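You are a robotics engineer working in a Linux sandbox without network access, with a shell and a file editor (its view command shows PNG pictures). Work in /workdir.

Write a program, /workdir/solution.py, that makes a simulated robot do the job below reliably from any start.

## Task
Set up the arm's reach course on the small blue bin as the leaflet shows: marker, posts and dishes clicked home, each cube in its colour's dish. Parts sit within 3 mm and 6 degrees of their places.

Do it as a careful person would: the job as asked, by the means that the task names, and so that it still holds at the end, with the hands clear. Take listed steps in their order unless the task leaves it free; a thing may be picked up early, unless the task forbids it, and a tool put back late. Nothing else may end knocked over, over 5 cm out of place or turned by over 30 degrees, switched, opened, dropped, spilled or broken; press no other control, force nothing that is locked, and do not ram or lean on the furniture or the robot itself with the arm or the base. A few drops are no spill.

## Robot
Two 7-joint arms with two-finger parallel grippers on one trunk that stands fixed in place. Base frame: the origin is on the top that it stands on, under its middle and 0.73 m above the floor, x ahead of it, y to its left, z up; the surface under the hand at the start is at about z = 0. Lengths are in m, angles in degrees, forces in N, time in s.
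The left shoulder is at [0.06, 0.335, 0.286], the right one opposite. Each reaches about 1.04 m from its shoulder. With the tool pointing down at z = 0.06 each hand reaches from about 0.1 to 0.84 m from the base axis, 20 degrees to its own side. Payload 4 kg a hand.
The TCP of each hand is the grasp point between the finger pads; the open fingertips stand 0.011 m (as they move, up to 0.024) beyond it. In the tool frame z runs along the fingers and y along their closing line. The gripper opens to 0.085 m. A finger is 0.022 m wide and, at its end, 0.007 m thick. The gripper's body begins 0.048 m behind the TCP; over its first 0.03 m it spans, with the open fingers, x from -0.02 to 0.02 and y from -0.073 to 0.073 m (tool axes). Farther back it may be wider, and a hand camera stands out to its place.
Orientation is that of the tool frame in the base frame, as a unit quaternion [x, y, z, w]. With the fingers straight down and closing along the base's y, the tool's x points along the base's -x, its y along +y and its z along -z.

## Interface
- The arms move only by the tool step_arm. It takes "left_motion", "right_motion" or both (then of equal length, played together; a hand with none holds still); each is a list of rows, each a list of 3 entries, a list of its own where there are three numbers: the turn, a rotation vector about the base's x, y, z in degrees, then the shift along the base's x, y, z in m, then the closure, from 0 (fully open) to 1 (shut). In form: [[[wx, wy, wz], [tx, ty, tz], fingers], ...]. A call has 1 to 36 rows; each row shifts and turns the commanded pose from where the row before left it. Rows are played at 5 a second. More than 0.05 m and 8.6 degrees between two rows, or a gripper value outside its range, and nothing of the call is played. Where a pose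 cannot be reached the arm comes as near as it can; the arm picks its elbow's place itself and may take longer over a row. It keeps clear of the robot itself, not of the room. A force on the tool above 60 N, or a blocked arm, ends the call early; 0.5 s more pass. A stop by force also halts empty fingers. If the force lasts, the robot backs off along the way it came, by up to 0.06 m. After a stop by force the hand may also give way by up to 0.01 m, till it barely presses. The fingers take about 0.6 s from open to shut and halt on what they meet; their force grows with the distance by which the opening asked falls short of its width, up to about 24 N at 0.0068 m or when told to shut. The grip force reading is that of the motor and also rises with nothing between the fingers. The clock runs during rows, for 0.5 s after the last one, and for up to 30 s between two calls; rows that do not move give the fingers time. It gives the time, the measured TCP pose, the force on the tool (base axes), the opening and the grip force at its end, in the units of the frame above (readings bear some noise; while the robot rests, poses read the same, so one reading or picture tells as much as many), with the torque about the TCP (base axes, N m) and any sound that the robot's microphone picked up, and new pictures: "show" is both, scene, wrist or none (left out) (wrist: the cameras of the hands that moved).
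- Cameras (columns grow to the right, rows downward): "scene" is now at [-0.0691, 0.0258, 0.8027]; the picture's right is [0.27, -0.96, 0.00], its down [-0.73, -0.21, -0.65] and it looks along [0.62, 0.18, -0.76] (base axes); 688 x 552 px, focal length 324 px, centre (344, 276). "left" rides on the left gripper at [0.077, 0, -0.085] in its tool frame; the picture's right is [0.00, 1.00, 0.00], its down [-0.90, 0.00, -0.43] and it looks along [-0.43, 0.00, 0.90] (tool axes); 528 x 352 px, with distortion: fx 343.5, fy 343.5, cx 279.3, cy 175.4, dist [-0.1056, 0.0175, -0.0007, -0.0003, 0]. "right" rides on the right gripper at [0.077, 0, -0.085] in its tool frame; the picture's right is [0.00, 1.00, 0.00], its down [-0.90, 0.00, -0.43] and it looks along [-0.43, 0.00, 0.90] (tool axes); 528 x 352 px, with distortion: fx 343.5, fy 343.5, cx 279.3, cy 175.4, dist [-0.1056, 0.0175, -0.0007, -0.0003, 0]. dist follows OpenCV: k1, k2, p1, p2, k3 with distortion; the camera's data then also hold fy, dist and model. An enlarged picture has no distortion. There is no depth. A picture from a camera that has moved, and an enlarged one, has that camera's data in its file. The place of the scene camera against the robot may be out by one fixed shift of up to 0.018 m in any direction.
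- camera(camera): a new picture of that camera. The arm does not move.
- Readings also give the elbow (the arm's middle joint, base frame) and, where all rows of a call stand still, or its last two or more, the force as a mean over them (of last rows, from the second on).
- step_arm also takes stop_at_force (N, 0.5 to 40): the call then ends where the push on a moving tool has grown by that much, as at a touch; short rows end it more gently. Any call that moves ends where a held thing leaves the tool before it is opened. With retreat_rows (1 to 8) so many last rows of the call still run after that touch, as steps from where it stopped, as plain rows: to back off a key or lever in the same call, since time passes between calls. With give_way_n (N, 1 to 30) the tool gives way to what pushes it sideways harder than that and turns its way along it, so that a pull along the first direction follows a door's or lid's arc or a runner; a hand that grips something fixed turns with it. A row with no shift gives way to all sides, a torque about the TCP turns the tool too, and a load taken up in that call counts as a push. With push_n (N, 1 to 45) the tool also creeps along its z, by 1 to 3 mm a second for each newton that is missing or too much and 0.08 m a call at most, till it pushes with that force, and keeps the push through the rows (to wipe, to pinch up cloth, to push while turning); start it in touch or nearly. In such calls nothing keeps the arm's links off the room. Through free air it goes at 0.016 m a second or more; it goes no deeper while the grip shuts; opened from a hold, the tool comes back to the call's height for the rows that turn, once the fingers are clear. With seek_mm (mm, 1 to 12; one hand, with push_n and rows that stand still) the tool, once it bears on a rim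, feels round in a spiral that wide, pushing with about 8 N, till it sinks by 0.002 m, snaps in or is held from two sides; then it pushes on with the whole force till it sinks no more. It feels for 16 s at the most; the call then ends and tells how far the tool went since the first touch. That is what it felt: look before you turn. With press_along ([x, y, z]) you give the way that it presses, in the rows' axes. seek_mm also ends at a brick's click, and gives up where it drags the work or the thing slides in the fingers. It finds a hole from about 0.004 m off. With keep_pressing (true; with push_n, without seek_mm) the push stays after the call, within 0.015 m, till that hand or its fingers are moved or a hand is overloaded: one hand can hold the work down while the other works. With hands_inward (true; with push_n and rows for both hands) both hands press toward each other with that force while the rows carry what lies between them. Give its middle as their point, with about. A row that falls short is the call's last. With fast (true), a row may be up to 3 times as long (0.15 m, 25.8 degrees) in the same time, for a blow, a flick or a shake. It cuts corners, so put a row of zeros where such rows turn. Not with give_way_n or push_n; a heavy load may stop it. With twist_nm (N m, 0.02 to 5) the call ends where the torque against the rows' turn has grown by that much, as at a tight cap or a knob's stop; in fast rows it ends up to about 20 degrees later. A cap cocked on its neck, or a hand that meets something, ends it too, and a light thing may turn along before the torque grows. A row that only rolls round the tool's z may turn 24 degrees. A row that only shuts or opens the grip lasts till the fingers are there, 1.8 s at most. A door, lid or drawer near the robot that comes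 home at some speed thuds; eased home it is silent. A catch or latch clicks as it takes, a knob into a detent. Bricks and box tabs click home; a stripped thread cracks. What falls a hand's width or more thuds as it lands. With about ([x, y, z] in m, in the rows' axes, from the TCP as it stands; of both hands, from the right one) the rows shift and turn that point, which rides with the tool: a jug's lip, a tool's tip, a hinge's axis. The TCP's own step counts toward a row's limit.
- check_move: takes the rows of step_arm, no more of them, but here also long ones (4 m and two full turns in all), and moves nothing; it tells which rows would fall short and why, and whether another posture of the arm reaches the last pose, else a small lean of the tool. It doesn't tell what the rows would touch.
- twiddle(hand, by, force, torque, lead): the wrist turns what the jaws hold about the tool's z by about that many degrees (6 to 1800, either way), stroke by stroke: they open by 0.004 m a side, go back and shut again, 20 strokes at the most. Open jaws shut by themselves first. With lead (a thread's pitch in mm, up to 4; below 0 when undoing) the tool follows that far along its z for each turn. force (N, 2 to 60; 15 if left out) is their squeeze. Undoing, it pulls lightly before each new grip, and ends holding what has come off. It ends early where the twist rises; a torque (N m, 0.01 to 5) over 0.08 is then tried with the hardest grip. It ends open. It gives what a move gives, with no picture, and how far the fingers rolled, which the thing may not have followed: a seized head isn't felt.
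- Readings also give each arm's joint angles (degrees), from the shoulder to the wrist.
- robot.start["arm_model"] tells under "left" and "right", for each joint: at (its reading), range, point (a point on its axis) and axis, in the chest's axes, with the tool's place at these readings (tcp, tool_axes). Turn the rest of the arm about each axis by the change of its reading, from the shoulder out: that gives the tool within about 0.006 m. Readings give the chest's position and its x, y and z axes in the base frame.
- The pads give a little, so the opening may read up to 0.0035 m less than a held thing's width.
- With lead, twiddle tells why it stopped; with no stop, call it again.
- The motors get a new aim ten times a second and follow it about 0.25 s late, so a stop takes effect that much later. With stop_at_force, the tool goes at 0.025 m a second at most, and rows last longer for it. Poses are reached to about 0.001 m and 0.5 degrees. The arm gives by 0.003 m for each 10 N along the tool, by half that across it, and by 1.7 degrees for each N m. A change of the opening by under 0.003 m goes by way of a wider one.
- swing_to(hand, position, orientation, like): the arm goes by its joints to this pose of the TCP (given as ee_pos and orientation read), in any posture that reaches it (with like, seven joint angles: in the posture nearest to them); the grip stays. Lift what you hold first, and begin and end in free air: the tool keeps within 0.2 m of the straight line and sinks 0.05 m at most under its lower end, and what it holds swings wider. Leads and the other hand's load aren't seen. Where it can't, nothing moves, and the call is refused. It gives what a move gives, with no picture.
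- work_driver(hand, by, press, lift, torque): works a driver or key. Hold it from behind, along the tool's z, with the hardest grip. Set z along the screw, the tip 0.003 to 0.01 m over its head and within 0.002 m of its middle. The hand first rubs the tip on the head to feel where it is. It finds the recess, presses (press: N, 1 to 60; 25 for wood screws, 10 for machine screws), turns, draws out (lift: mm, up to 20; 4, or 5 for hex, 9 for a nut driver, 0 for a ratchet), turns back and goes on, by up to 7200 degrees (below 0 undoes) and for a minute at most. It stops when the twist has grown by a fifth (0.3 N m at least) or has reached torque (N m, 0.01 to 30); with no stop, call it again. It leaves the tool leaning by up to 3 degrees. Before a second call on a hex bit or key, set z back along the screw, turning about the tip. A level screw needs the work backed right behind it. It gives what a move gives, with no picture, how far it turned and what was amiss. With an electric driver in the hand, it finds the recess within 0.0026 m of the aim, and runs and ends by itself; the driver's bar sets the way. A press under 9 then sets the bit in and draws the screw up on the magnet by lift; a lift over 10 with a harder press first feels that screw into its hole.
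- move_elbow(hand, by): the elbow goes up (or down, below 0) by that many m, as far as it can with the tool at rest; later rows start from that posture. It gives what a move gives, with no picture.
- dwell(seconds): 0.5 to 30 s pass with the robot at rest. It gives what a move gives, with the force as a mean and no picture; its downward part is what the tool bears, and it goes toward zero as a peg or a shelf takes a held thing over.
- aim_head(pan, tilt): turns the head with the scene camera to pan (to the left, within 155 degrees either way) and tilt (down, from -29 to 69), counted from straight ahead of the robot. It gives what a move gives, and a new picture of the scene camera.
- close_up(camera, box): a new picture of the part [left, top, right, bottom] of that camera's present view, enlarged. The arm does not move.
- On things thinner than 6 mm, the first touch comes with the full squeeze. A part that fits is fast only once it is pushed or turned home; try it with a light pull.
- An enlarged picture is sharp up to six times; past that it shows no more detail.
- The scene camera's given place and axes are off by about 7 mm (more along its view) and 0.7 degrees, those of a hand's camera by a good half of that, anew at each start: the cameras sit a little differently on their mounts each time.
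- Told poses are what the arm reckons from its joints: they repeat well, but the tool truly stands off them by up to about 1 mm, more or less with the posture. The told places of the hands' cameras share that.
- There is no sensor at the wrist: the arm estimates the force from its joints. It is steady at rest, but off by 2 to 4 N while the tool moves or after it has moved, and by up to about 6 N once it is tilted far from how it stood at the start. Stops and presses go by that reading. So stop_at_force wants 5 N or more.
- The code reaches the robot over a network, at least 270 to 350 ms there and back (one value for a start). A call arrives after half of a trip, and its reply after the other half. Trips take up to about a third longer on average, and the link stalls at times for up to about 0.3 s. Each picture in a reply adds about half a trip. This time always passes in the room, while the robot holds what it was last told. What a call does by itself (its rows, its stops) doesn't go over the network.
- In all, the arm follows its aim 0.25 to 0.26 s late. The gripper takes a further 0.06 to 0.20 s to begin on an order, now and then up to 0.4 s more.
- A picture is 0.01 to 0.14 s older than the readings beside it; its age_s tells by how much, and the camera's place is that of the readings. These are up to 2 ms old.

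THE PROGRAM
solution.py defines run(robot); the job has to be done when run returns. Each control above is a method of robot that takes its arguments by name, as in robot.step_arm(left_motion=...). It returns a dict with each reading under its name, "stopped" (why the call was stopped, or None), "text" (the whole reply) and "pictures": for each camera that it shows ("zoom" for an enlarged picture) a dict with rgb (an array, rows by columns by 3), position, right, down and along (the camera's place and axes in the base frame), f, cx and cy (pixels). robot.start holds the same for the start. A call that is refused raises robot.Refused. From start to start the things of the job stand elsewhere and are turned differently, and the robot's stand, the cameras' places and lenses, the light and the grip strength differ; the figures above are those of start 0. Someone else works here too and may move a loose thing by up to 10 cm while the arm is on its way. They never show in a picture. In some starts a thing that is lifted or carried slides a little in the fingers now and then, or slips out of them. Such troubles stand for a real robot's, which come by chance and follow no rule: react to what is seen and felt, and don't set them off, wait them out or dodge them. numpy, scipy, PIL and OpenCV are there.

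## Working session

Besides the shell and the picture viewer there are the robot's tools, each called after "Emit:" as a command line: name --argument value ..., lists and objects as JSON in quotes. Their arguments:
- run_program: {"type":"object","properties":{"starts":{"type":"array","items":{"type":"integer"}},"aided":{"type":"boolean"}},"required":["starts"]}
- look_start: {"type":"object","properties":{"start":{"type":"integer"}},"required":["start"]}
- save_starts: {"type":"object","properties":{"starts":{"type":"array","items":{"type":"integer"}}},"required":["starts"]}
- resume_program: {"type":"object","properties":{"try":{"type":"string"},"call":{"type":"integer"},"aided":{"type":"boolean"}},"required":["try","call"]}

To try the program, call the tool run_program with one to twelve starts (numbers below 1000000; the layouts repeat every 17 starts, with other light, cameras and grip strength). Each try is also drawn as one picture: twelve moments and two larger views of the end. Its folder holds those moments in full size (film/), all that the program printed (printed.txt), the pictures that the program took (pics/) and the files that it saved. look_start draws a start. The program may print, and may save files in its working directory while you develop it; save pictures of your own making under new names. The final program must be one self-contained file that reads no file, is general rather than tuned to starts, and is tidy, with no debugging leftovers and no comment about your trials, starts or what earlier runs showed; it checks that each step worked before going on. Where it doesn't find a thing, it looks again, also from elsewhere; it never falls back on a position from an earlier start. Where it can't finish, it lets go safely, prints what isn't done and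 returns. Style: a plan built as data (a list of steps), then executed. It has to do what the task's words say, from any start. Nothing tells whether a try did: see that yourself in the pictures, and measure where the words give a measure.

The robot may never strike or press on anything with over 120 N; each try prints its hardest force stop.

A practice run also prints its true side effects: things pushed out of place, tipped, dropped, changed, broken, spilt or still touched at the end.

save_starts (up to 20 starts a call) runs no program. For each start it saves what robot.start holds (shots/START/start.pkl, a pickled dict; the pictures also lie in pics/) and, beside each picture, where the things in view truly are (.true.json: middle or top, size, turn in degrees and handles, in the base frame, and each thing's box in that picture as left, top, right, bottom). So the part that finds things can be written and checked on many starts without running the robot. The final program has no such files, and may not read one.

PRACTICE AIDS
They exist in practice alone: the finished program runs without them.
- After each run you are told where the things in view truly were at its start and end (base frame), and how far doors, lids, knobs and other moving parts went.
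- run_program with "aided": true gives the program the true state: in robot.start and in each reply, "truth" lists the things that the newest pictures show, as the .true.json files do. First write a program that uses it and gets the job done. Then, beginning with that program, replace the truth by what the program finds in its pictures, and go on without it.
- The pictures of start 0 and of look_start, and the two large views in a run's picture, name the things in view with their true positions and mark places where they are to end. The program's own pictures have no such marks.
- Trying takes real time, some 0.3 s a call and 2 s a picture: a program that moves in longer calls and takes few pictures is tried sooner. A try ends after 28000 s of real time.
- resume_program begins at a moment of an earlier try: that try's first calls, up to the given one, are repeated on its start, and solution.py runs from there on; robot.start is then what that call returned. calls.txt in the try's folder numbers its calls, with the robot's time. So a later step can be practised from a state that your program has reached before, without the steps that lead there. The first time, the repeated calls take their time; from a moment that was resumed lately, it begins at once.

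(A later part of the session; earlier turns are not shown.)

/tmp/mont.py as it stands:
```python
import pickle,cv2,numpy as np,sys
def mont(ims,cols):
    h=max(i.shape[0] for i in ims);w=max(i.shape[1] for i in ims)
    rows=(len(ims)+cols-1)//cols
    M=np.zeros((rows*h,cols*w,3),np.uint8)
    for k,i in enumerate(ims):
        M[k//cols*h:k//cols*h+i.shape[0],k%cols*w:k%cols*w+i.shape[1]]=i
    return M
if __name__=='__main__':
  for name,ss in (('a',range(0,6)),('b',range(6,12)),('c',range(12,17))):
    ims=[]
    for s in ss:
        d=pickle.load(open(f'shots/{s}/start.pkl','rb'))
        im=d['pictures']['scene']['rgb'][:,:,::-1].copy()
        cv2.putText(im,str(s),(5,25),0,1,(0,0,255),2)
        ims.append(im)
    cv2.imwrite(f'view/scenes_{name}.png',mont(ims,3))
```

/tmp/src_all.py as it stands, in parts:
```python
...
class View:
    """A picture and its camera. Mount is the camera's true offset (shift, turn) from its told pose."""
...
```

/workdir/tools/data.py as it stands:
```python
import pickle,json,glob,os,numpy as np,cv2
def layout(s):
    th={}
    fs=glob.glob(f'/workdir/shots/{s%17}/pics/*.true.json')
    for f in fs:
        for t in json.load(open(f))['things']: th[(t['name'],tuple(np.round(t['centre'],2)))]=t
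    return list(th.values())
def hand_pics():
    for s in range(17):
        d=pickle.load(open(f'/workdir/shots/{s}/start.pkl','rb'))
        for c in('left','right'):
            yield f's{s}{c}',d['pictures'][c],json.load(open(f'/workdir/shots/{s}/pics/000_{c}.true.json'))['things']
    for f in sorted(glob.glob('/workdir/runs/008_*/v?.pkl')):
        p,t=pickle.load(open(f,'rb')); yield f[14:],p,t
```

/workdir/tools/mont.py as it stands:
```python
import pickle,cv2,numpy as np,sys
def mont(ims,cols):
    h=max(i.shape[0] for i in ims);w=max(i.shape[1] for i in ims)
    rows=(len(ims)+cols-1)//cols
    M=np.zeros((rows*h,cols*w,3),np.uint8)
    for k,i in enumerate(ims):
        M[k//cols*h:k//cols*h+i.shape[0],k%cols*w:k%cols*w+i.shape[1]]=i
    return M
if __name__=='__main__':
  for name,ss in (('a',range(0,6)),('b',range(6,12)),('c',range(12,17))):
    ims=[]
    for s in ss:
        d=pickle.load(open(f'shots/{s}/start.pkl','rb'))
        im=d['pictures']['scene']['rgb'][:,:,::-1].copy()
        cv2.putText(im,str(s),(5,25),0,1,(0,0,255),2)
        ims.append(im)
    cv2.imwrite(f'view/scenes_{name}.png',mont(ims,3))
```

```bash
cd /workdir && ls runs/009_start12 | head -20; ls runs/009_start12 | wc -l; cut -c1-200 runs/009_start12/log.txt | grep -v "look[0-9]" | awk '/pink dish/{f=1} f' | head -150
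```

```text
calls.txt
film
film.png
log.txt
look001.pkl
look002.pkl
look003.pkl
look004.pkl
look005.pkl
look006.pkl
look007.pkl
look008.pkl
look009.pkl
look010.pkl
look011.pkl
look012.pkl
look013.pkl
look014.pkl
look015.pkl
look016.pkl
139
 471.6 == put in the pink dish #205 cpu44
 471.6  move pink dish left lean-10 cost0.6 spare16 
 478.0    aim ok s0.94 at[0.716, 0.325, 0.012] err[-0.2, 0.6, 0.0] tilt0.0/0 moved [-0.0, -0.0, 0.0]
 482.6    aim ok s0.94 at[0.716, 0.324, 0.012] err[-0.2, 0.3, 0.0] tilt0.0/0 moved [-0.1, -0.3, 0.0]
 486.9    closed 0.0532 39.5 [-0.4, 0.8, -0.2]
 492.7    plate True 7 [0.1, 0.0, -0.1] 0.02 z0.1335
 492.7    grip [0.93, 0.91, 0.92] moved [0.6, -0.5, -0.1] [0.1, -0.6, -0.0] at[0.527, 0.298, 0.316] err[-0.2, 0.3, -0.2] tilt0.6/0
 498.3    plate True 5 [0.3, -0.3, 0.1] -0.02 z0.1337
 498.3    grip [0.87, 0.87, 0.87] moved [-0.6, 0.3, 0.0] [0.0, 0.1, 0.0] at[0.526, 0.284, 0.233] err[-0.2, 0.2, 0.2] tilt0.2/1
 503.8    #220 step_arm {'push_n': 20} stopped in row 8 (left hand): it sank and bears again, or is held from two sides; the comm heard snap ['[0.0001, -0.0005, -0.0052]'] F [-1.9, 0.6, 2.1] w 0.0532
 503.8    pressed True vs goal [0.8, -1.5, -2.5]
 507.4    plate True 6 [-0.2, 0.2, -0.1] -0.00 z0.1336
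 507.4    sits pink dish True [0.95, 0.96] [1.0, -1.3, 0.4] at[0.526, 0.284, 0.216] err[0.2, 1.4, 1.5] tilt0.4/0
 507.4 == put in the yellow cube #223 cpu45
 507.4  move yellow cube left lean20 cost0.7 spare16 
 514.2    aim ok s0.98 at[0.838, 0.316, 0.016] err[0.2, 1.2, -0.5] tilt0.0/0 dyaw-0 moved [0.3, 0.9, 0.0]
 518.6    aim ok s0.98 at[0.837, 0.316, 0.016] err[-0.9, 0.9, -0.5] tilt0.0/0 dyaw-1 moved [-1.0, -0.3, 0.0]
 522.6    closed 0.0313 39.7 [-0.8, 1.0, 0.3]
 527.5    plate True 6 [0.1, 0.4, -0.1] -0.07 z0.1335
 527.5    grip [0.63, 0.85, 0.84] moved [-4.8, -0.5, 7.9] [-0.2, -0.1, 0.0] at[0.571, 0.174, 0.283] err[-1.4, 1.6, -5.4] tilt0.3/0 dyaw-1
 532.3    plate True 4 [-0.1, -0.3, -0.2] 0.03 z0.1333
 532.3    grip [0.64, 0.72, 0.75] moved [5.1, 1.2, 8.0] [-0.7, 1.8, 0.0] at[0.595, 0.149, 0.202] err[2.5, -3.1, -12.6] tilt2.3/1 dyaw-1
 539.2    plate True 7 [-0.1, 0.2, 0.1] 0.02 z0.1333
 539.2    sits yellow cube True [0.84, 0.83] [1.1, -0.1, 2.3] at[0.59, 0.155, 0.195] err[0.8, 0.3, -3.2] tilt2.3/13 dyaw-1
 539.2 == put in the green cube #240 cpu46
 539.2  move green cube left lean0 cost0.4 spare16 
 543.6    aim ok s0.88 at[0.635, 0.543, 0.016] err[-1.0, 1.9, -0.5] tilt0.0/0 dyaw-2 moved [-2.4, 1.9, 0.0]
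 548.0    aim ok s0.88 at[0.635, 0.543, 0.016] err[-1.0, 2.0, -0.5] tilt0.0/0 dyaw-2 moved [-0.1, 0.2, 0.0]
 551.8    closed 0.0308 40.1 [0.0, 1.7, -0.6]
 556.5    plate True 5 [0.2, -0.1, -0.0] 0.05 z0.1333
 556.5    grip [0.55, 0.6, 0.6] moved [-0.7, -0.4, 2.8] [0.4, -4.0, 0.0] at[0.621, 0.25, 0.307] err[-1.0, 2.1, -3.5] tilt4.3/0 dyaw0
 561.2    plate True 6 [-0.1, 0.2, 0.5] -0.04 z0.1338
 561.2    grip [0.64, 0.7, 0.68] moved [12.0, -0.2, 2.4] [0.2, 0.5, 0.0] at[0.631, 0.241, 0.221] err[7.6, -6.6, -4.7] tilt0.8/4 dyaw1
 564.9    #254 step_arm {'stop_at_force': 5} stopped in row 1 (left hand): the force on the tool changed by as much as was asked; the c heard None [] F [1.3, -0.6, 1.7] w 0.0308
 568.5    plate True 6 [0.2, -0.2, -0.4] 0.00 z0.1333
 568.5    sits green cube False [0.0, 0.67] [8.9, -1.9, 7.3] at[0.628, 0.243, 0.207] err[10.9, -9.7, -4.7] tilt7.3/12 dyaw-3
 578.6    plate True 10 [-0.2, -0.3, 0.0] -0.02 z0.1334
 578.6    sits green cube True [0.78, 0.69] [2.7, -0.2, 2.6] at[0.619, 0.251, 0.209] err[2.1, -2.2, -2.9] tilt2.6/12 dyaw1
 578.6 == put in the orange cube #260 cpu47
 578.6  move orange cube left lean0 cost0.8 spare16 
 583.2    aim ok s0.98 at[0.703, 0.498, 0.016] err[0.2, 0.6, -0.5] tilt0.0/0 dyaw1 moved [-1.7, 0.1, 0.0]
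 587.6    aim ok s0.98 at[0.704, 0.497, 0.016] err[0.8, 0.3, -0.5] tilt0.0/0 dyaw3 moved [0.6, -0.3, 0.0]
 591.4    closed 0.0313 40.2 [0.4, 0.3, 0.4]
 597.9    plate False 3 [0.0, 0.0, 0.0] 0.00 z0.1334
 602.6    plate True 10 [-0.0, 0.0, 0.6] 0.50 z0.1336
 605.8    plate True 5 [-0.6, -0.3, -0.2] 0.00 z0.1334
 605.8    grip [0.91, 0.9, 0.9] moved [-1.5, -0.0, 1.8] [-0.1, -3.1, 0.0] at[0.525, 0.218, 0.322] err[-1.5, -0.8, -2.4] tilt2.9/0 dyaw1
 610.7    plate True 5 [0.4, 0.2, 0.3] 0.01 z0.1337
 610.7    grip [0.93, 0.92, 0.73] moved [-0.3, -0.1, 1.2] [0.1, -0.2, -0.0] at[0.526, 0.218, 0.235] err[-1.5, -0.6, -3.6] tilt0.6/3 dyaw1
 614.1    #279 step_arm {'stop_at_force': 5} stopped in row 1 (left hand): the force on the tool changed by as much as was asked; the c heard None [] F [-1.3, 1.3, 0.4] w 0.0313
 617.5    plate True 6 [-0.2, 0.1, -0.3] 0.06 z0.1334
 617.5    sits orange cube True [0.87, 0.86] [0.4, -0.4, 0.2] at[0.526, 0.219, 0.223] err[-1.4, -0.2, -3.4] tilt0.2/9 dyaw-0
 617.5 == put in the pink cube #282 cpu48
 617.5  move pink cube left lean0 cost0.5 spare16 
 623.7    aim ok s0.95 at[0.681, 0.618, 0.016] err[-0.7, 0.1, -0.5] tilt0.0/0 dyaw-1 moved [-0.4, 0.3, 0.0]
 628.0    aim ok s0.95 at[0.681, 0.618, 0.016] err[-0.6, 0.3, -0.5] tilt0.0/0 dyaw-3 moved [0.1, 0.3, 0.0]
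 632.3    closed 0.0313 39.1 [-0.6, 0.0, 1.2]
 637.6    plate True 4 [0.2, 0.2, -0.2] -0.11 z0.1332
 637.6    grip [0.77, 0.96, 0.96] moved [-3.9, -1.4, 4.2] [0.5, -0.2, 0.0] at[0.525, 0.288, 0.333] err[-2.2, 3.8, -3.7] tilt0.7/0 dyaw-0
 642.4    plate False 3 [0.0, 0.0, 0.0] 0.00 z0.1332
 645.0    plate True 9 [-0.3, 0.3, 0.3] 0.46 z0.1333
 649.7    plate False 3 [0.0, 0.0, 0.0] 0.00 z0.1333
 652.4    plate True 9 [-0.2, 0.4, 0.6] 0.47 z0.1336
 655.0    plate False 3 [0.0, 0.0, 0.0] 0.00 z0.1336
 657.6    plate True 9 [-0.8, -0.1, 0.3] 0.48 z0.1333
 657.6 !! SETBACK the pink cube cannot be lined up with its place
 675.6  move pink cube left lean-0 cost0.2 spare16 
 678.2    aim ok s0.98 at[0.637, 0.472, 0.014] err[-1.2, 1.0, -1.7] tilt0.1/0 dyaw1 moved [3.1, -0.2, 0.0]
 682.6    aim ok s0.99 at[0.636, 0.472, 0.014] err[-1.6, 0.8, -1.7] tilt0.1/0 dyaw0 moved [-0.3, -0.2, 0.0]
 686.4    closed 0.0313 39.8 [-0.4, 1.0, 0.9]
 691.3    plate True 4 [-0.2, 0.2, -0.0] 0.04 z0.1333
 691.3    grip [0.65, 0.97, 0.85] moved [-1.6, -0.6, 6.6] [0.3, 0.1, 0.0] at[0.526, 0.286, 0.33] err[-2.4, 3.2, -3.8] tilt0.3/0 dyaw-0
 696.0    plate False 3 [0.0, 0.0, 0.0] 0.00 z0.1333
 699.0    plate True 9 [-0.9, -0.1, 0.4] 0.47 z0.1334
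 703.8    plate False 3 [0.0, 0.0, 0.0] 0.00 z0.1334
 706.3    plate True 9 [-0.2, 0.4, 0.3] 0.48 z0.1333
 709.0    plate False 3 [0.0, 0.0, 0.0] 0.00 z0.1333
 711.5    plate True 9 [-0.9, 0.0, 0.6] 0.47 z0.1336
 711.5 !! SETBACK the pink cube cannot be lined up with its place
 730.4  move pink cube left lean-0 cost0.2 spare16 
 732.7    aim ok s1.00 at[0.636, 0.472, 0.014] err[-2.0, 1.0, -2.3] tilt0.1/0 dyaw1 moved [2.3, 0.2, 0.0]
 737.2    aim ok s1.00 at[0.636, 0.472, 0.014] err[-2.3, 1.0, -2.3] tilt0.1/0 dyaw-0 moved [-0.3, -0.1, 0.0]
 741.5    closed 0.0308 39.5 [-0.1, 0.8, 0.4]
 746.4    plate True 4 [0.0, -0.0, -0.3] 0.01 z0.1333
 746.4    grip [0.81, 0.93, 0.86] moved [-2.3, -1.2, 4.9] [0.2, -1.0, 0.0] at[0.526, 0.287, 0.332] err[-2.5, 2.9, -4.1] tilt0.9/1 dyaw-0
 751.0    plate False 3 [0.0, 0.0, 0.0] 0.00 z0.1333
 753.5    plate True 9 [-0.6, -0.5, 0.3] 0.45 z0.1333
 758.4    plate True 4 [0.4, -0.1, -0.0] 0.08 z0.1332
 758.4    grip [0.97, 0.97, 0.79] moved [0.0, 0.2, 0.1] [0.3, -0.0, 0.0] at[0.525, 0.286, 0.337] err[-2.0, 3.3, -4.3] tilt0.2/0 dyaw-0
 763.3    plate False 3 [0.0, 0.0, 0.0] 0.00 z0.1332
 765.7    plate True 9 [-0.2, 0.4, 0.4] 0.47 z0.1334
 770.8    plate True 4 [-0.2, 0.0, -0.2] 0.03 z0.1332
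 770.8    grip [0.98, 0.98, 0.71] moved [-0.0, 0.1, 0.3] [0.3, 0.0, -0.0] at[0.526, 0.286, 0.337] err[-1.7, 3.2, -4.4] tilt0.4/1 dyaw0
 775.7    plate False 3 [0.0, 0.0, 0.0] 0.00 z0.1332
 778.9    plate True 9 [-0.9, -0.0, 0.4] 0.47 z0.1334
 781.8 !! SETBACK the pink cube cannot be lined up with its place
 786.2    #373 step_arm ['left hand out of reach, approached as far as the arm can: row 4 (row 4: joint 6 at its end (1 is at the shoulder); short by 0.012 m and 1.0 degrees)']
 796.2    #376 step_arm {'stop_at_force': 5} stopped in row 2 (left hand): the force on the tool changed by as much as was asked; the c heard None [] F [-1.0, 0.8, 2.0] w 0.0308
 800.4  move pink cube left lean0 cost0.2 spare16 
 802.8    aim ok s0.61 at[0.677, 0.429, 0.019] err[-0.0, 1.4, 2.8] tilt0.2/0 dyaw1 moved [1.2, -0.1, 0.0]
 807.1    aim ok s0.64 at[0.677, 0.428, 0.019] err[0.2, 0.5, 2.8] tilt0.2/0 dyaw-4 moved [0.2, -0.9, 0.0]
 811.4    closed 0.0313 40.1 [-1.7, 0.1, 0.3]
 816.5    plate False 3 [0.0, 0.0, 0.0] 0.00 z0.1334
 818.9    plate True 9 [-0.2, 0.4, 0.3] 0.45 z0.1333
 821.5    plate True 4 [0.4, -0.3, -0.1] 0.06 z0.1332
 821.5    grip [0.66, 0.96, 0.76] moved [-3.6, -1.0, 7.3] [0.8, 0.7, 0.0] at[0.524, 0.288, 0.329] err[-1.8, 3.6, -4.8] tilt0.7/1 dyaw-1
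 826.0    plate False 3 [0.0, 0.0, 0.0] 0.00 z0.1332
 828.4    plate True 9 [-0.8, -0.1, 0.2] 0.46 z0.1332
 833.2    plate False 3 [0.0, 0.0, 0.0] 0.00 z0.1332
 835.9    plate True 9 [-0.8, -0.1, 0.3] 0.48 z0.1333
 835.9 !! SETBACK the pink cube cannot be lined up with its place
 853.8  move pink cube left lean-0 cost0.2 spare16 
 856.3    aim ok s0.86 at[0.635, 0.472, 0.016] err[-1.3, 0.3, -0.4] tilt0.2/0 dyaw1 moved [0.9, 0.1, 0.0]
 860.6    aim ok s0.86 at[0.635, 0.472, 0.016] err[-0.8, 0.3, -0.4] tilt0.2/0 dyaw0 moved [0.5, 0.0, 0.0]
 865.0    closed 0.0313 39.6 [-0.2, 1.6, 0.1]
 870.0    plate False 3 [0.0, 0.0, 0.0] 0.00 z0.1333
 872.5    plate True 9 [-0.2, 0.4, 0.3] 0.47 z0.1333
 875.1    plate False 3 [0.0, 0.0, 0.0] 0.00 z0.1333
 877.7    plate True 9 [-0.3, 0.4, 0.3] 0.46 z0.1333
 880.4    plate False 3 [0.0, 0.0, 0.0] 0.00 z0.1333
 882.9    plate True 9 [-0.2, 0.4, 0.4] 0.46 z0.1334
 882.9 !! SETBACK the pink cube cannot be lined up with its place
 897.4    #433 step_arm {'stop_at_force': 5} stopped in row 2 (left hand): the force on the tool changed by as much as was asked; the c heard None [] F [-1.9, -0.8, 0.9] w 0.0313
```

```bash
cd /workdir && cut -c1-200 runs/009_start6/log.txt | grep -v "look[0-9]" | head -20;  cut -c1-200 runs/009_start6/log.txt | awk '/pink post #/{f=1} f' | head -50; cat tools/lib.py
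```

```text
   0.0 == find the bin #0 cpu0
   8.7 == find the leaflet's stand #5 cpu1
  19.6 leaflet (array([0.365, 0.438]), np.float64(44.0))
  19.6 == find the parts #9 cpu1
  56.7 calibrated left [-0.4, -1.1, -11.2] [-0.31  0.1  -0.72] plate [0.5899 0.2292 0.1337] 45.7
 121.1 parts [('post holder', 0.98, [0.45, 0.09, 0.01, 0]), ('start marker', 0.95, [0.51, -0.09, 0.02, 0]), ('yellow post', 0.86, [0.35, 0.27, 0.03, 0]), ('green post', 0.92, [0.49, 0.04, 0.04, 0]), (
 121.1 == put in the start marker #40 cpu24
 121.1  move start marker left lean0 cost0.8 spare16 
 128.9    aim ok s0.95 at[0.512, -0.094, 0.015] err[-0.7, -0.5, 0.0] tilt0.0/0 moved [-2.5, -0.1, 0.0]
 133.9    aim ok s0.95 at[0.512, -0.094, 0.015] err[-0.7, -0.7, 0.0] tilt0.0/0 moved [-0.1, -0.2, 0.0]
 137.8    closed 0.0321 27.9 [0.4, 0.0, 0.5]
 142.8    plate True 7 [-0.2, -1.2, -0.2] -0.05 z0.1335
 142.8    grip [0.61, 0.62, 0.65] moved [-0.1, 0.4, 1.1] [-0.5, -0.8, 0.0] at[0.686, 0.197, 0.235] err[-1.0, -1.2, -1.5] tilt1.1/1
 147.7    plate True 4 [0.0, -0.0, -0.2] -0.04 z0.1333
 147.7    grip [0.63, 0.65, 0.49] moved [-0.8, 0.2, 0.5] [-0.1, -0.1, -0.0] at[0.687, 0.195, 0.154] err[-0.5, -1.3, -1.2] tilt0.2/1
 152.9    #54 step_arm {'push_n': 20} stopped in row 8 (left hand): it sank and bears again, or is held from two sides; the comm heard snap ['[0.0005, -0.0002, -0.0105]'] F [-0.6, 1.2, 2.1] w 0.0316
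 152.9    pressed True vs goal [-0.6, -0.1, -2.2]
 156.7    plate True 10 [0.1, 0.0, 0.3] 0.03 z0.1336
 156.7    sits start marker True [0.82, 0.79] [0.2, -0.4, 0.9] at[0.687, 0.196, 0.136] err[0.2, -1.1, 0.2] tilt0.9/0
 156.7 == put in the yellow post #57 cpu26
 272.4 == put in the pink post #114 cpu38
 272.4 Traceback (most recent call last):
  File "solution.py", line 1736, in execute
    ok = _execute(job, step._replace(action=action))
  File "solution.py", line 1604, in execute
    step.action(job, *step.arguments)
    ~~~~~~~~~~~^^^^^^^^^^^^^^^^^^^^^^
  File "solution.py", line 1730, in action
    try: return step.action(job, *a)
                ~~~~~~~~~~~^^^^^^^^^
  File "solution.py", line 1351, in install
    move = self.fetch(part)
  File "solution.py", line 1399, in fetch
    move = self.choose_move(part)
  File "solution.py", line 1643, in <lambda>
    setattr(cls, name, lambda self, *a, **k: f(old, self, *a, **k))
                                             ~^^^^^^^^^^^^^^^^^^^^
  File "solution.py", line 1695, in _
    m = old(self, part)
  File "solution.py", line 1378, in choose_move
    part.ruled_out += [part.middle] * (part.score < SURE)
                      ~~~~~~~~~~~~~~^~~~~~~~~~~~~~~~~~~~~
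TypeError: can't multiply sequence by non-int of type 'numpy.bool'

import sys,time,glob; sys.path.insert(0,'/workdir/tools')
from data import *
SRC=''.join(open(f).read()+'\n' for f in sorted(glob.glob('/workdir/src/[1-5]*.py')))
open('/tmp/src_all.py','w').write(SRC)
exec(compile(SRC,'/tmp/src_all.py','exec'))
def truth_of(T,part):
    k=part.kind
    c=[t for t in T if t['name'].endswith(k)]
    if k=='post': c=[t for t in c if abs(t['size'][2]-part.shape.height)<0.002]
    return c
```

```bash
cd /workdir && ls runs/009_start12/film runs/009_start2/film; cut -c1-200 runs/009_start2/log.txt | grep -v "look[0-9]" | awk '/yellow cube #/{f=1} f' | head -70; sed -n '/== put in the yellow cube/,/== put in the orange cube/p' runs/009_start12/log.txt | grep -n "look" | tr '\n' ' '; cat tools/data.py tools/m.py
```

```text
runs/009_start12/film:
00_0s.png
01_35s.png
02_57s.png
03_99s.png
04_152s.png
05_219s.png
06_279s.png
07_386s.png
08_532s.png
09_696s.png
10_776s.png
11_901s.png

runs/009_start2/film:
00_0s.png
01_20s.png
02_54s.png
03_79s.png
04_109s.png
05_140s.png
06_199s.png
07_250s.png
08_313s.png
09_394s.png
10_538s.png
11_649s.png
 486.6 == put in the yellow cube #205 cpu28
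 486.6  move yellow cube left lean30 cost1.7 spare16 
 500.3    aim ok s0.95 at[0.89, 0.313, 0.016] err[-0.9, 1.2, -0.5] tilt0.0/0 dyaw-1 moved [-0.8, -0.5, 0.0]
 505.0    aim ok s0.95 at[0.891, 0.313, 0.016] err[-0.5, 1.2, -0.5] tilt0.0/0 dyaw-1 moved [0.5, -0.0, 0.0]
 509.6    closed 0.0312 20.1 [0.4, -1.0, -0.3]
 515.0    plate True 4 [0.8, 0.3, -0.4] -0.07 z0.1334
 515.0    grip [0.96, 0.9, 0.91] moved [-0.6, -1.0, 1.3] [-0.2, -0.5, -0.0] at[0.565, 0.19, 0.283] err[-0.5, 1.3, -1.3] tilt0.6/0 dyaw-0
 520.1    plate True 4 [0.1, 0.1, 0.5] -0.02 z0.1339
 520.1    grip [0.95, 0.55, 0.74] moved [-0.4, 0.4, 0.0] [0.1, -0.3, -0.0] at[0.591, 0.163, 0.208] err[-0.0, 1.4, -2.0] tilt0.4/1 dyaw-0
 527.1    plate True 7 [-0.1, -0.1, -0.1] -0.02 z0.1338
 527.1    sits yellow cube True [0.97, 0.9] [0.8, -0.1, 1.8] at[0.591, 0.164, 0.195] err[-0.6, 0.8, 0.7] tilt1.8/1 dyaw0
 527.1 == put in the green cube #224 cpu29
 527.1  move green cube left lean0 cost0.4 spare16 
 533.5    aim ok s0.89 at[0.535, 0.557, 0.016] err[-0.6, 0.9, -0.5] tilt0.0/0 dyaw-2 moved [0.3, -1.0, 0.0]
 538.1    aim ok s0.89 at[0.534, 0.557, 0.016] err[-1.6, 0.6, -0.5] tilt0.0/0 dyaw1 moved [-1.1, -0.3, 0.0]
 542.1    closed 0.0312 19.8 [0.4, -0.6, 1.2]
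 547.6    plate True 5 [-0.8, -0.3, -0.1] 0.11 z0.1337
 547.6    grip [0.89, 0.86, 0.85] moved [-0.6, -0.6, 1.3] [-0.0, 0.3, 0.0] at[0.624, 0.259, 0.308] err[-0.9, 1.8, -1.3] tilt0.4/0 dyaw0
 552.6    plate True 6 [0.3, 0.5, 0.5] 0.00 z0.1342
 552.6    grip [0.91, 0.88, 0.81] moved [-0.5, 0.2, 0.9] [-0.3, 0.8, 0.0] at[0.622, 0.259, 0.223] err[-1.8, 1.9, -2.4] tilt1.1/0 dyaw-0
 559.8    plate True 6 [-0.2, -0.3, -0.3] -0.04 z0.1339
 559.8    sits green cube True [0.78, 0.57] [0.4, -0.5, 0.9] at[0.623, 0.258, 0.209] err[-1.7, 1.1, 0.1] tilt0.9/1 dyaw-0
 559.8 == put in the orange cube #242 cpu29
 559.8  move orange cube left lean20 cost1.2 spare16 
 565.6    aim ok s1.00 at[0.855, 0.367, 0.016] err[-0.3, 0.7, -0.5] tilt0.0/0 dyaw-0 moved [-0.8, -1.8, 0.0]
 570.1    aim ok s1.00 at[0.854, 0.366, 0.016] err[-0.8, 0.3, -0.5] tilt0.0/0 dyaw-1 moved [-0.4, -0.4, 0.0]
 574.0    closed 0.0308 19.6 [-0.4, -0.2, 0.8]
 581.0    plate True 6 [0.3, -0.4, -0.5] -0.07 z0.1333
 581.0    grip [0.85, 0.98, 0.98] moved [-2.9, -0.9, 5.3] [-0.3, 1.3, 0.0] at[0.511, 0.247, 0.313] err[-1.1, 2.1, -6.1] tilt1.3/0 dyaw0
 585.9    plate True 7 [0.1, 0.4, 0.4] 0.01 z0.1337
 585.9    grip [0.95, 0.77, 0.76] moved [-0.2, 0.1, -0.0] [-0.1, -0.2, -0.0] at[0.528, 0.227, 0.237] err[-1.6, 2.2, -5.5] tilt0.1/1 dyaw-0
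 593.2    plate True 7 [0.3, -0.3, -0.2] -0.00 z0.1336
 593.2    sits orange cube True [0.96, 0.92] [1.5, -0.7, 1.2] at[0.53, 0.226, 0.223] err[0.1, 1.0, -0.2] tilt1.2/2 dyaw-1
 593.2 == put in the pink cube #259 cpu30
 593.2  move pink cube left lean10 cost0.4 spare16 
 598.3    aim ok s0.87 at[0.747, 0.447, 0.016] err[-0.6, 0.6, -0.5] tilt0.0/0 dyaw1 moved [0.4, 0.1, 0.0]
 602.8    aim ok s0.87 at[0.747, 0.447, 0.016] err[-1.5, 0.6, -0.5] tilt0.0/0 dyaw1 moved [-0.9, -0.0, 0.0]
 607.1    closed 0.0308 19.9 [0.7, -0.4, 0.3]
 612.6    plate True 6 [-0.7, -0.2, 0.0] 0.03 z0.1336
 612.6    grip [0.95, 0.98, 0.98] moved [-0.2, -0.7, 2.5] [-0.4, 1.5, -0.0] at[0.516, 0.299, 0.334] err[-0.6, 1.7, -1.9] tilt1.6/0 dyaw-0
 617.6    plate True 6 [-0.0, 0.4, 0.4] -0.00 z0.1340
 617.6    grip [0.98, 0.52, 0.73] moved [-1.5, 0.2, 0.6] [-0.4, -0.8, -0.0] at[0.524, 0.29, 0.25] err[-2.2, 2.6, -3.9] tilt0.7/1 dyaw-0
 624.9    plate True 6 [-0.1, -0.3, -0.3] 0.01 z0.1336
 624.9    sits pink cube True [0.97, 0.75] [0.5, -0.3, 1.1] at[0.525, 0.289, 0.237] err[-2.3, 1.5, 0.4] tilt1.1/2 dyaw-1
 624.9 == inspect the course #276 cpu31
 627.8    plate True 9 [0.4, 0.2, 0.0] -0.03 z0.1337
 627.8    sits start marker True [0.96, 0.96] [0.3, 0.2, 0.5] at[0.687, 0.194, 0.137] err[-0.4, -0.3, 0.9] tilt0.5/0
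 627.8    sits yellow cube True [0.81, 0.61] [0.6, -0.6, 1.6] at[0.591, 0.163, 0.194] err[-0.7, -0.2, 0.1] tilt1.6/1 dyaw-1
 627.8    sits green cube True [0.96, 0.94] [1.6, -0.8, 0.8] at[0.625, 0.257, 0.209] err[-0.4, 0.1, -0.4] tilt0.8/1 dyaw0
 627.8    sits orange cube False [0.87, 0.96] [2.9, 5.4, 5.0] at[0.531, 0.225, 0.229] err[0.7, 0.0, 6.1] tilt5.0/2 dyaw1
 627.8    sits pink cube True [0.77, 0.68] [0.8, -0.4, 0.9] at[0.525, 0.288, 0.237] err[-1.7, 1.4, 0.4] tilt0.9/2 dyaw0
 640.0    plate True 8 [0.1, 0.2, 0.1] 0.05 z0.1338
 640.0    sits orange cube True [0.95, 0.93] [1.1, -0.4, 1.3] at[0.529, 0.226, 0.223] err[-0.6, 1.4, 0.4] tilt1.3/2 dyaw2
 640.0 == take the hand away #281 cpu32
3: 514.2   look069 #226 5: 518.6   look070 #228 8: 527.5   look071 #233 11: 532.3   look072 #235 14: 539.2   look073 #240 19: 543.6   look074 #243 21: 548.0   look075 #245 24: 556.5   look076 #250 27: 561.2   look077 #252 31: 568.5   look078 #257 34: 578.6   look079 #260 import pickle,json,glob,os,numpy as np,cv2
def layout(s):
    th={}
    fs=glob.glob(f'/workdir/shots/{s%17}/pics/*.true.json')
    for f in fs:
        for t in json.load(open(f))['things']: th[(t['name'],tuple(np.round(t['centre'],2)))]=t
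    return list(th.values())
def hand_pics():
    for s in range(17):
        d=pickle.load(open(f'/workdir/shots/{s}/start.pkl','rb'))
        for c in('left','right'):
            yield f's{s}{c}',d['pictures'][c],json.load(open(f'/workdir/shots/{s}/pics/000_{c}.true.json'))['things']
    for f in sorted(glob.glob('/workdir/runs/008_*/v?.pkl')):
        p,t=pickle.load(open(f,'rb')); yield f[14:],p,t
import sys,cv2,numpy as np
sys.path.insert(0,'/workdir/tools')
from mont import mont
out=sys.argv[1];cols=int(sys.argv[2])
ims=[]
for f in sys.argv[3:]:
    i=cv2.imread(f)
    if i is None: print('missing',f); continue
    cv2.putText(i,f.split('/')[-1][:-4],(3,14),0,0.5,(0,0,255),1); ims.append(i)
cv2.imwrite(out,mont(ims,cols))
```

View /workdir/runs/009_start12/film.png

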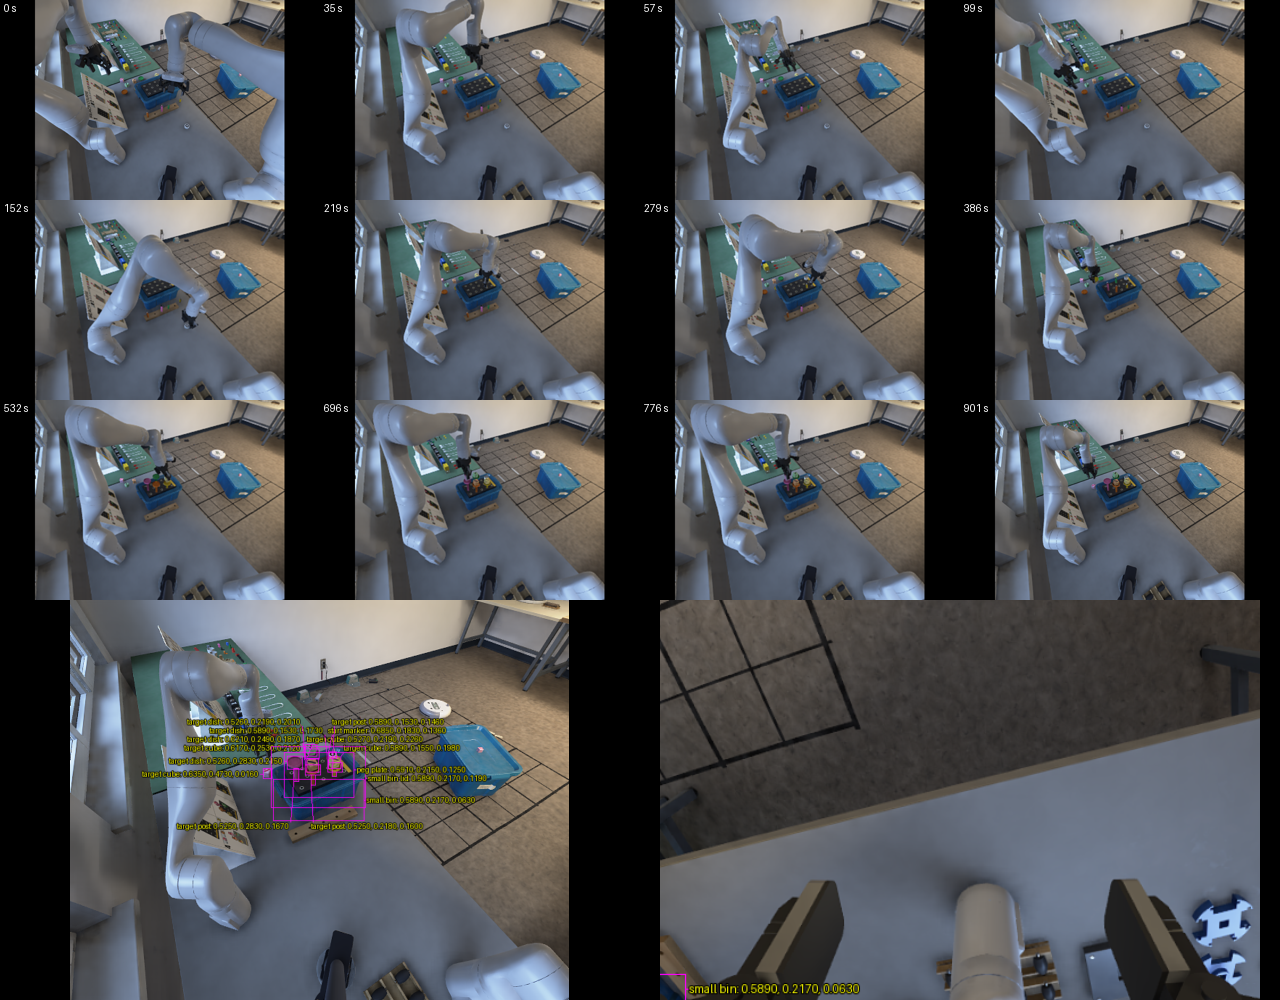

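```bash
cd /workdir && cat > tools/lk.py <<'EOF'
"""show look pickles: lk.py out cols zoom run n n n ..."""
import sys; sys.path.insert(0,'/workdir/tools')
from lib import *
from mont import mont
def load(run,n):
    d=pickle.load(open(f'/workdir/runs/{run}/look{int(n):03d}.pkl','rb'))
    d['pic']['rgb']=cv2.imdecode(d['pic']['png'],1)
    d['view']=View(d['pic'],np.zeros(6) if d['mount'] is None else d['mount'])
    return d
if __name__=='__main__':
    out,cols,zoom,run=sys.argv[1],int(sys.argv[2]),float(sys.argv[3]),sys.argv[4]
    ims=[]
    for n in sys.argv[5:]:
        if '_' in n: run=n; continue
        d=load(run,n); im=d['pic']['rgb'][...,::-1].copy()
        if zoom>1:
            h,w=im.shape[:2]; cw,ch=int(w/zoom),int(h/zoom); x0=279-cw//2; y0=min(h-ch,max(0,235-ch//2))
            im=cv2.resize(im[y0:y0+ch,x0:x0+cw],(w,h),interpolation=cv2.INTER_CUBIC)
        cv2.putText(im,f'{run[-7:]} {n}',(3,14),0,0.5,(0,0,255),1); ims.append(im)
    cv2.imwrite(out,mont(ims,cols))
EOF
python3 tools/lk.py view/a.png 3 1 009_start12 70 71 72 73 76 77 78 79 009_start2 66
```

```text
(no output)
```

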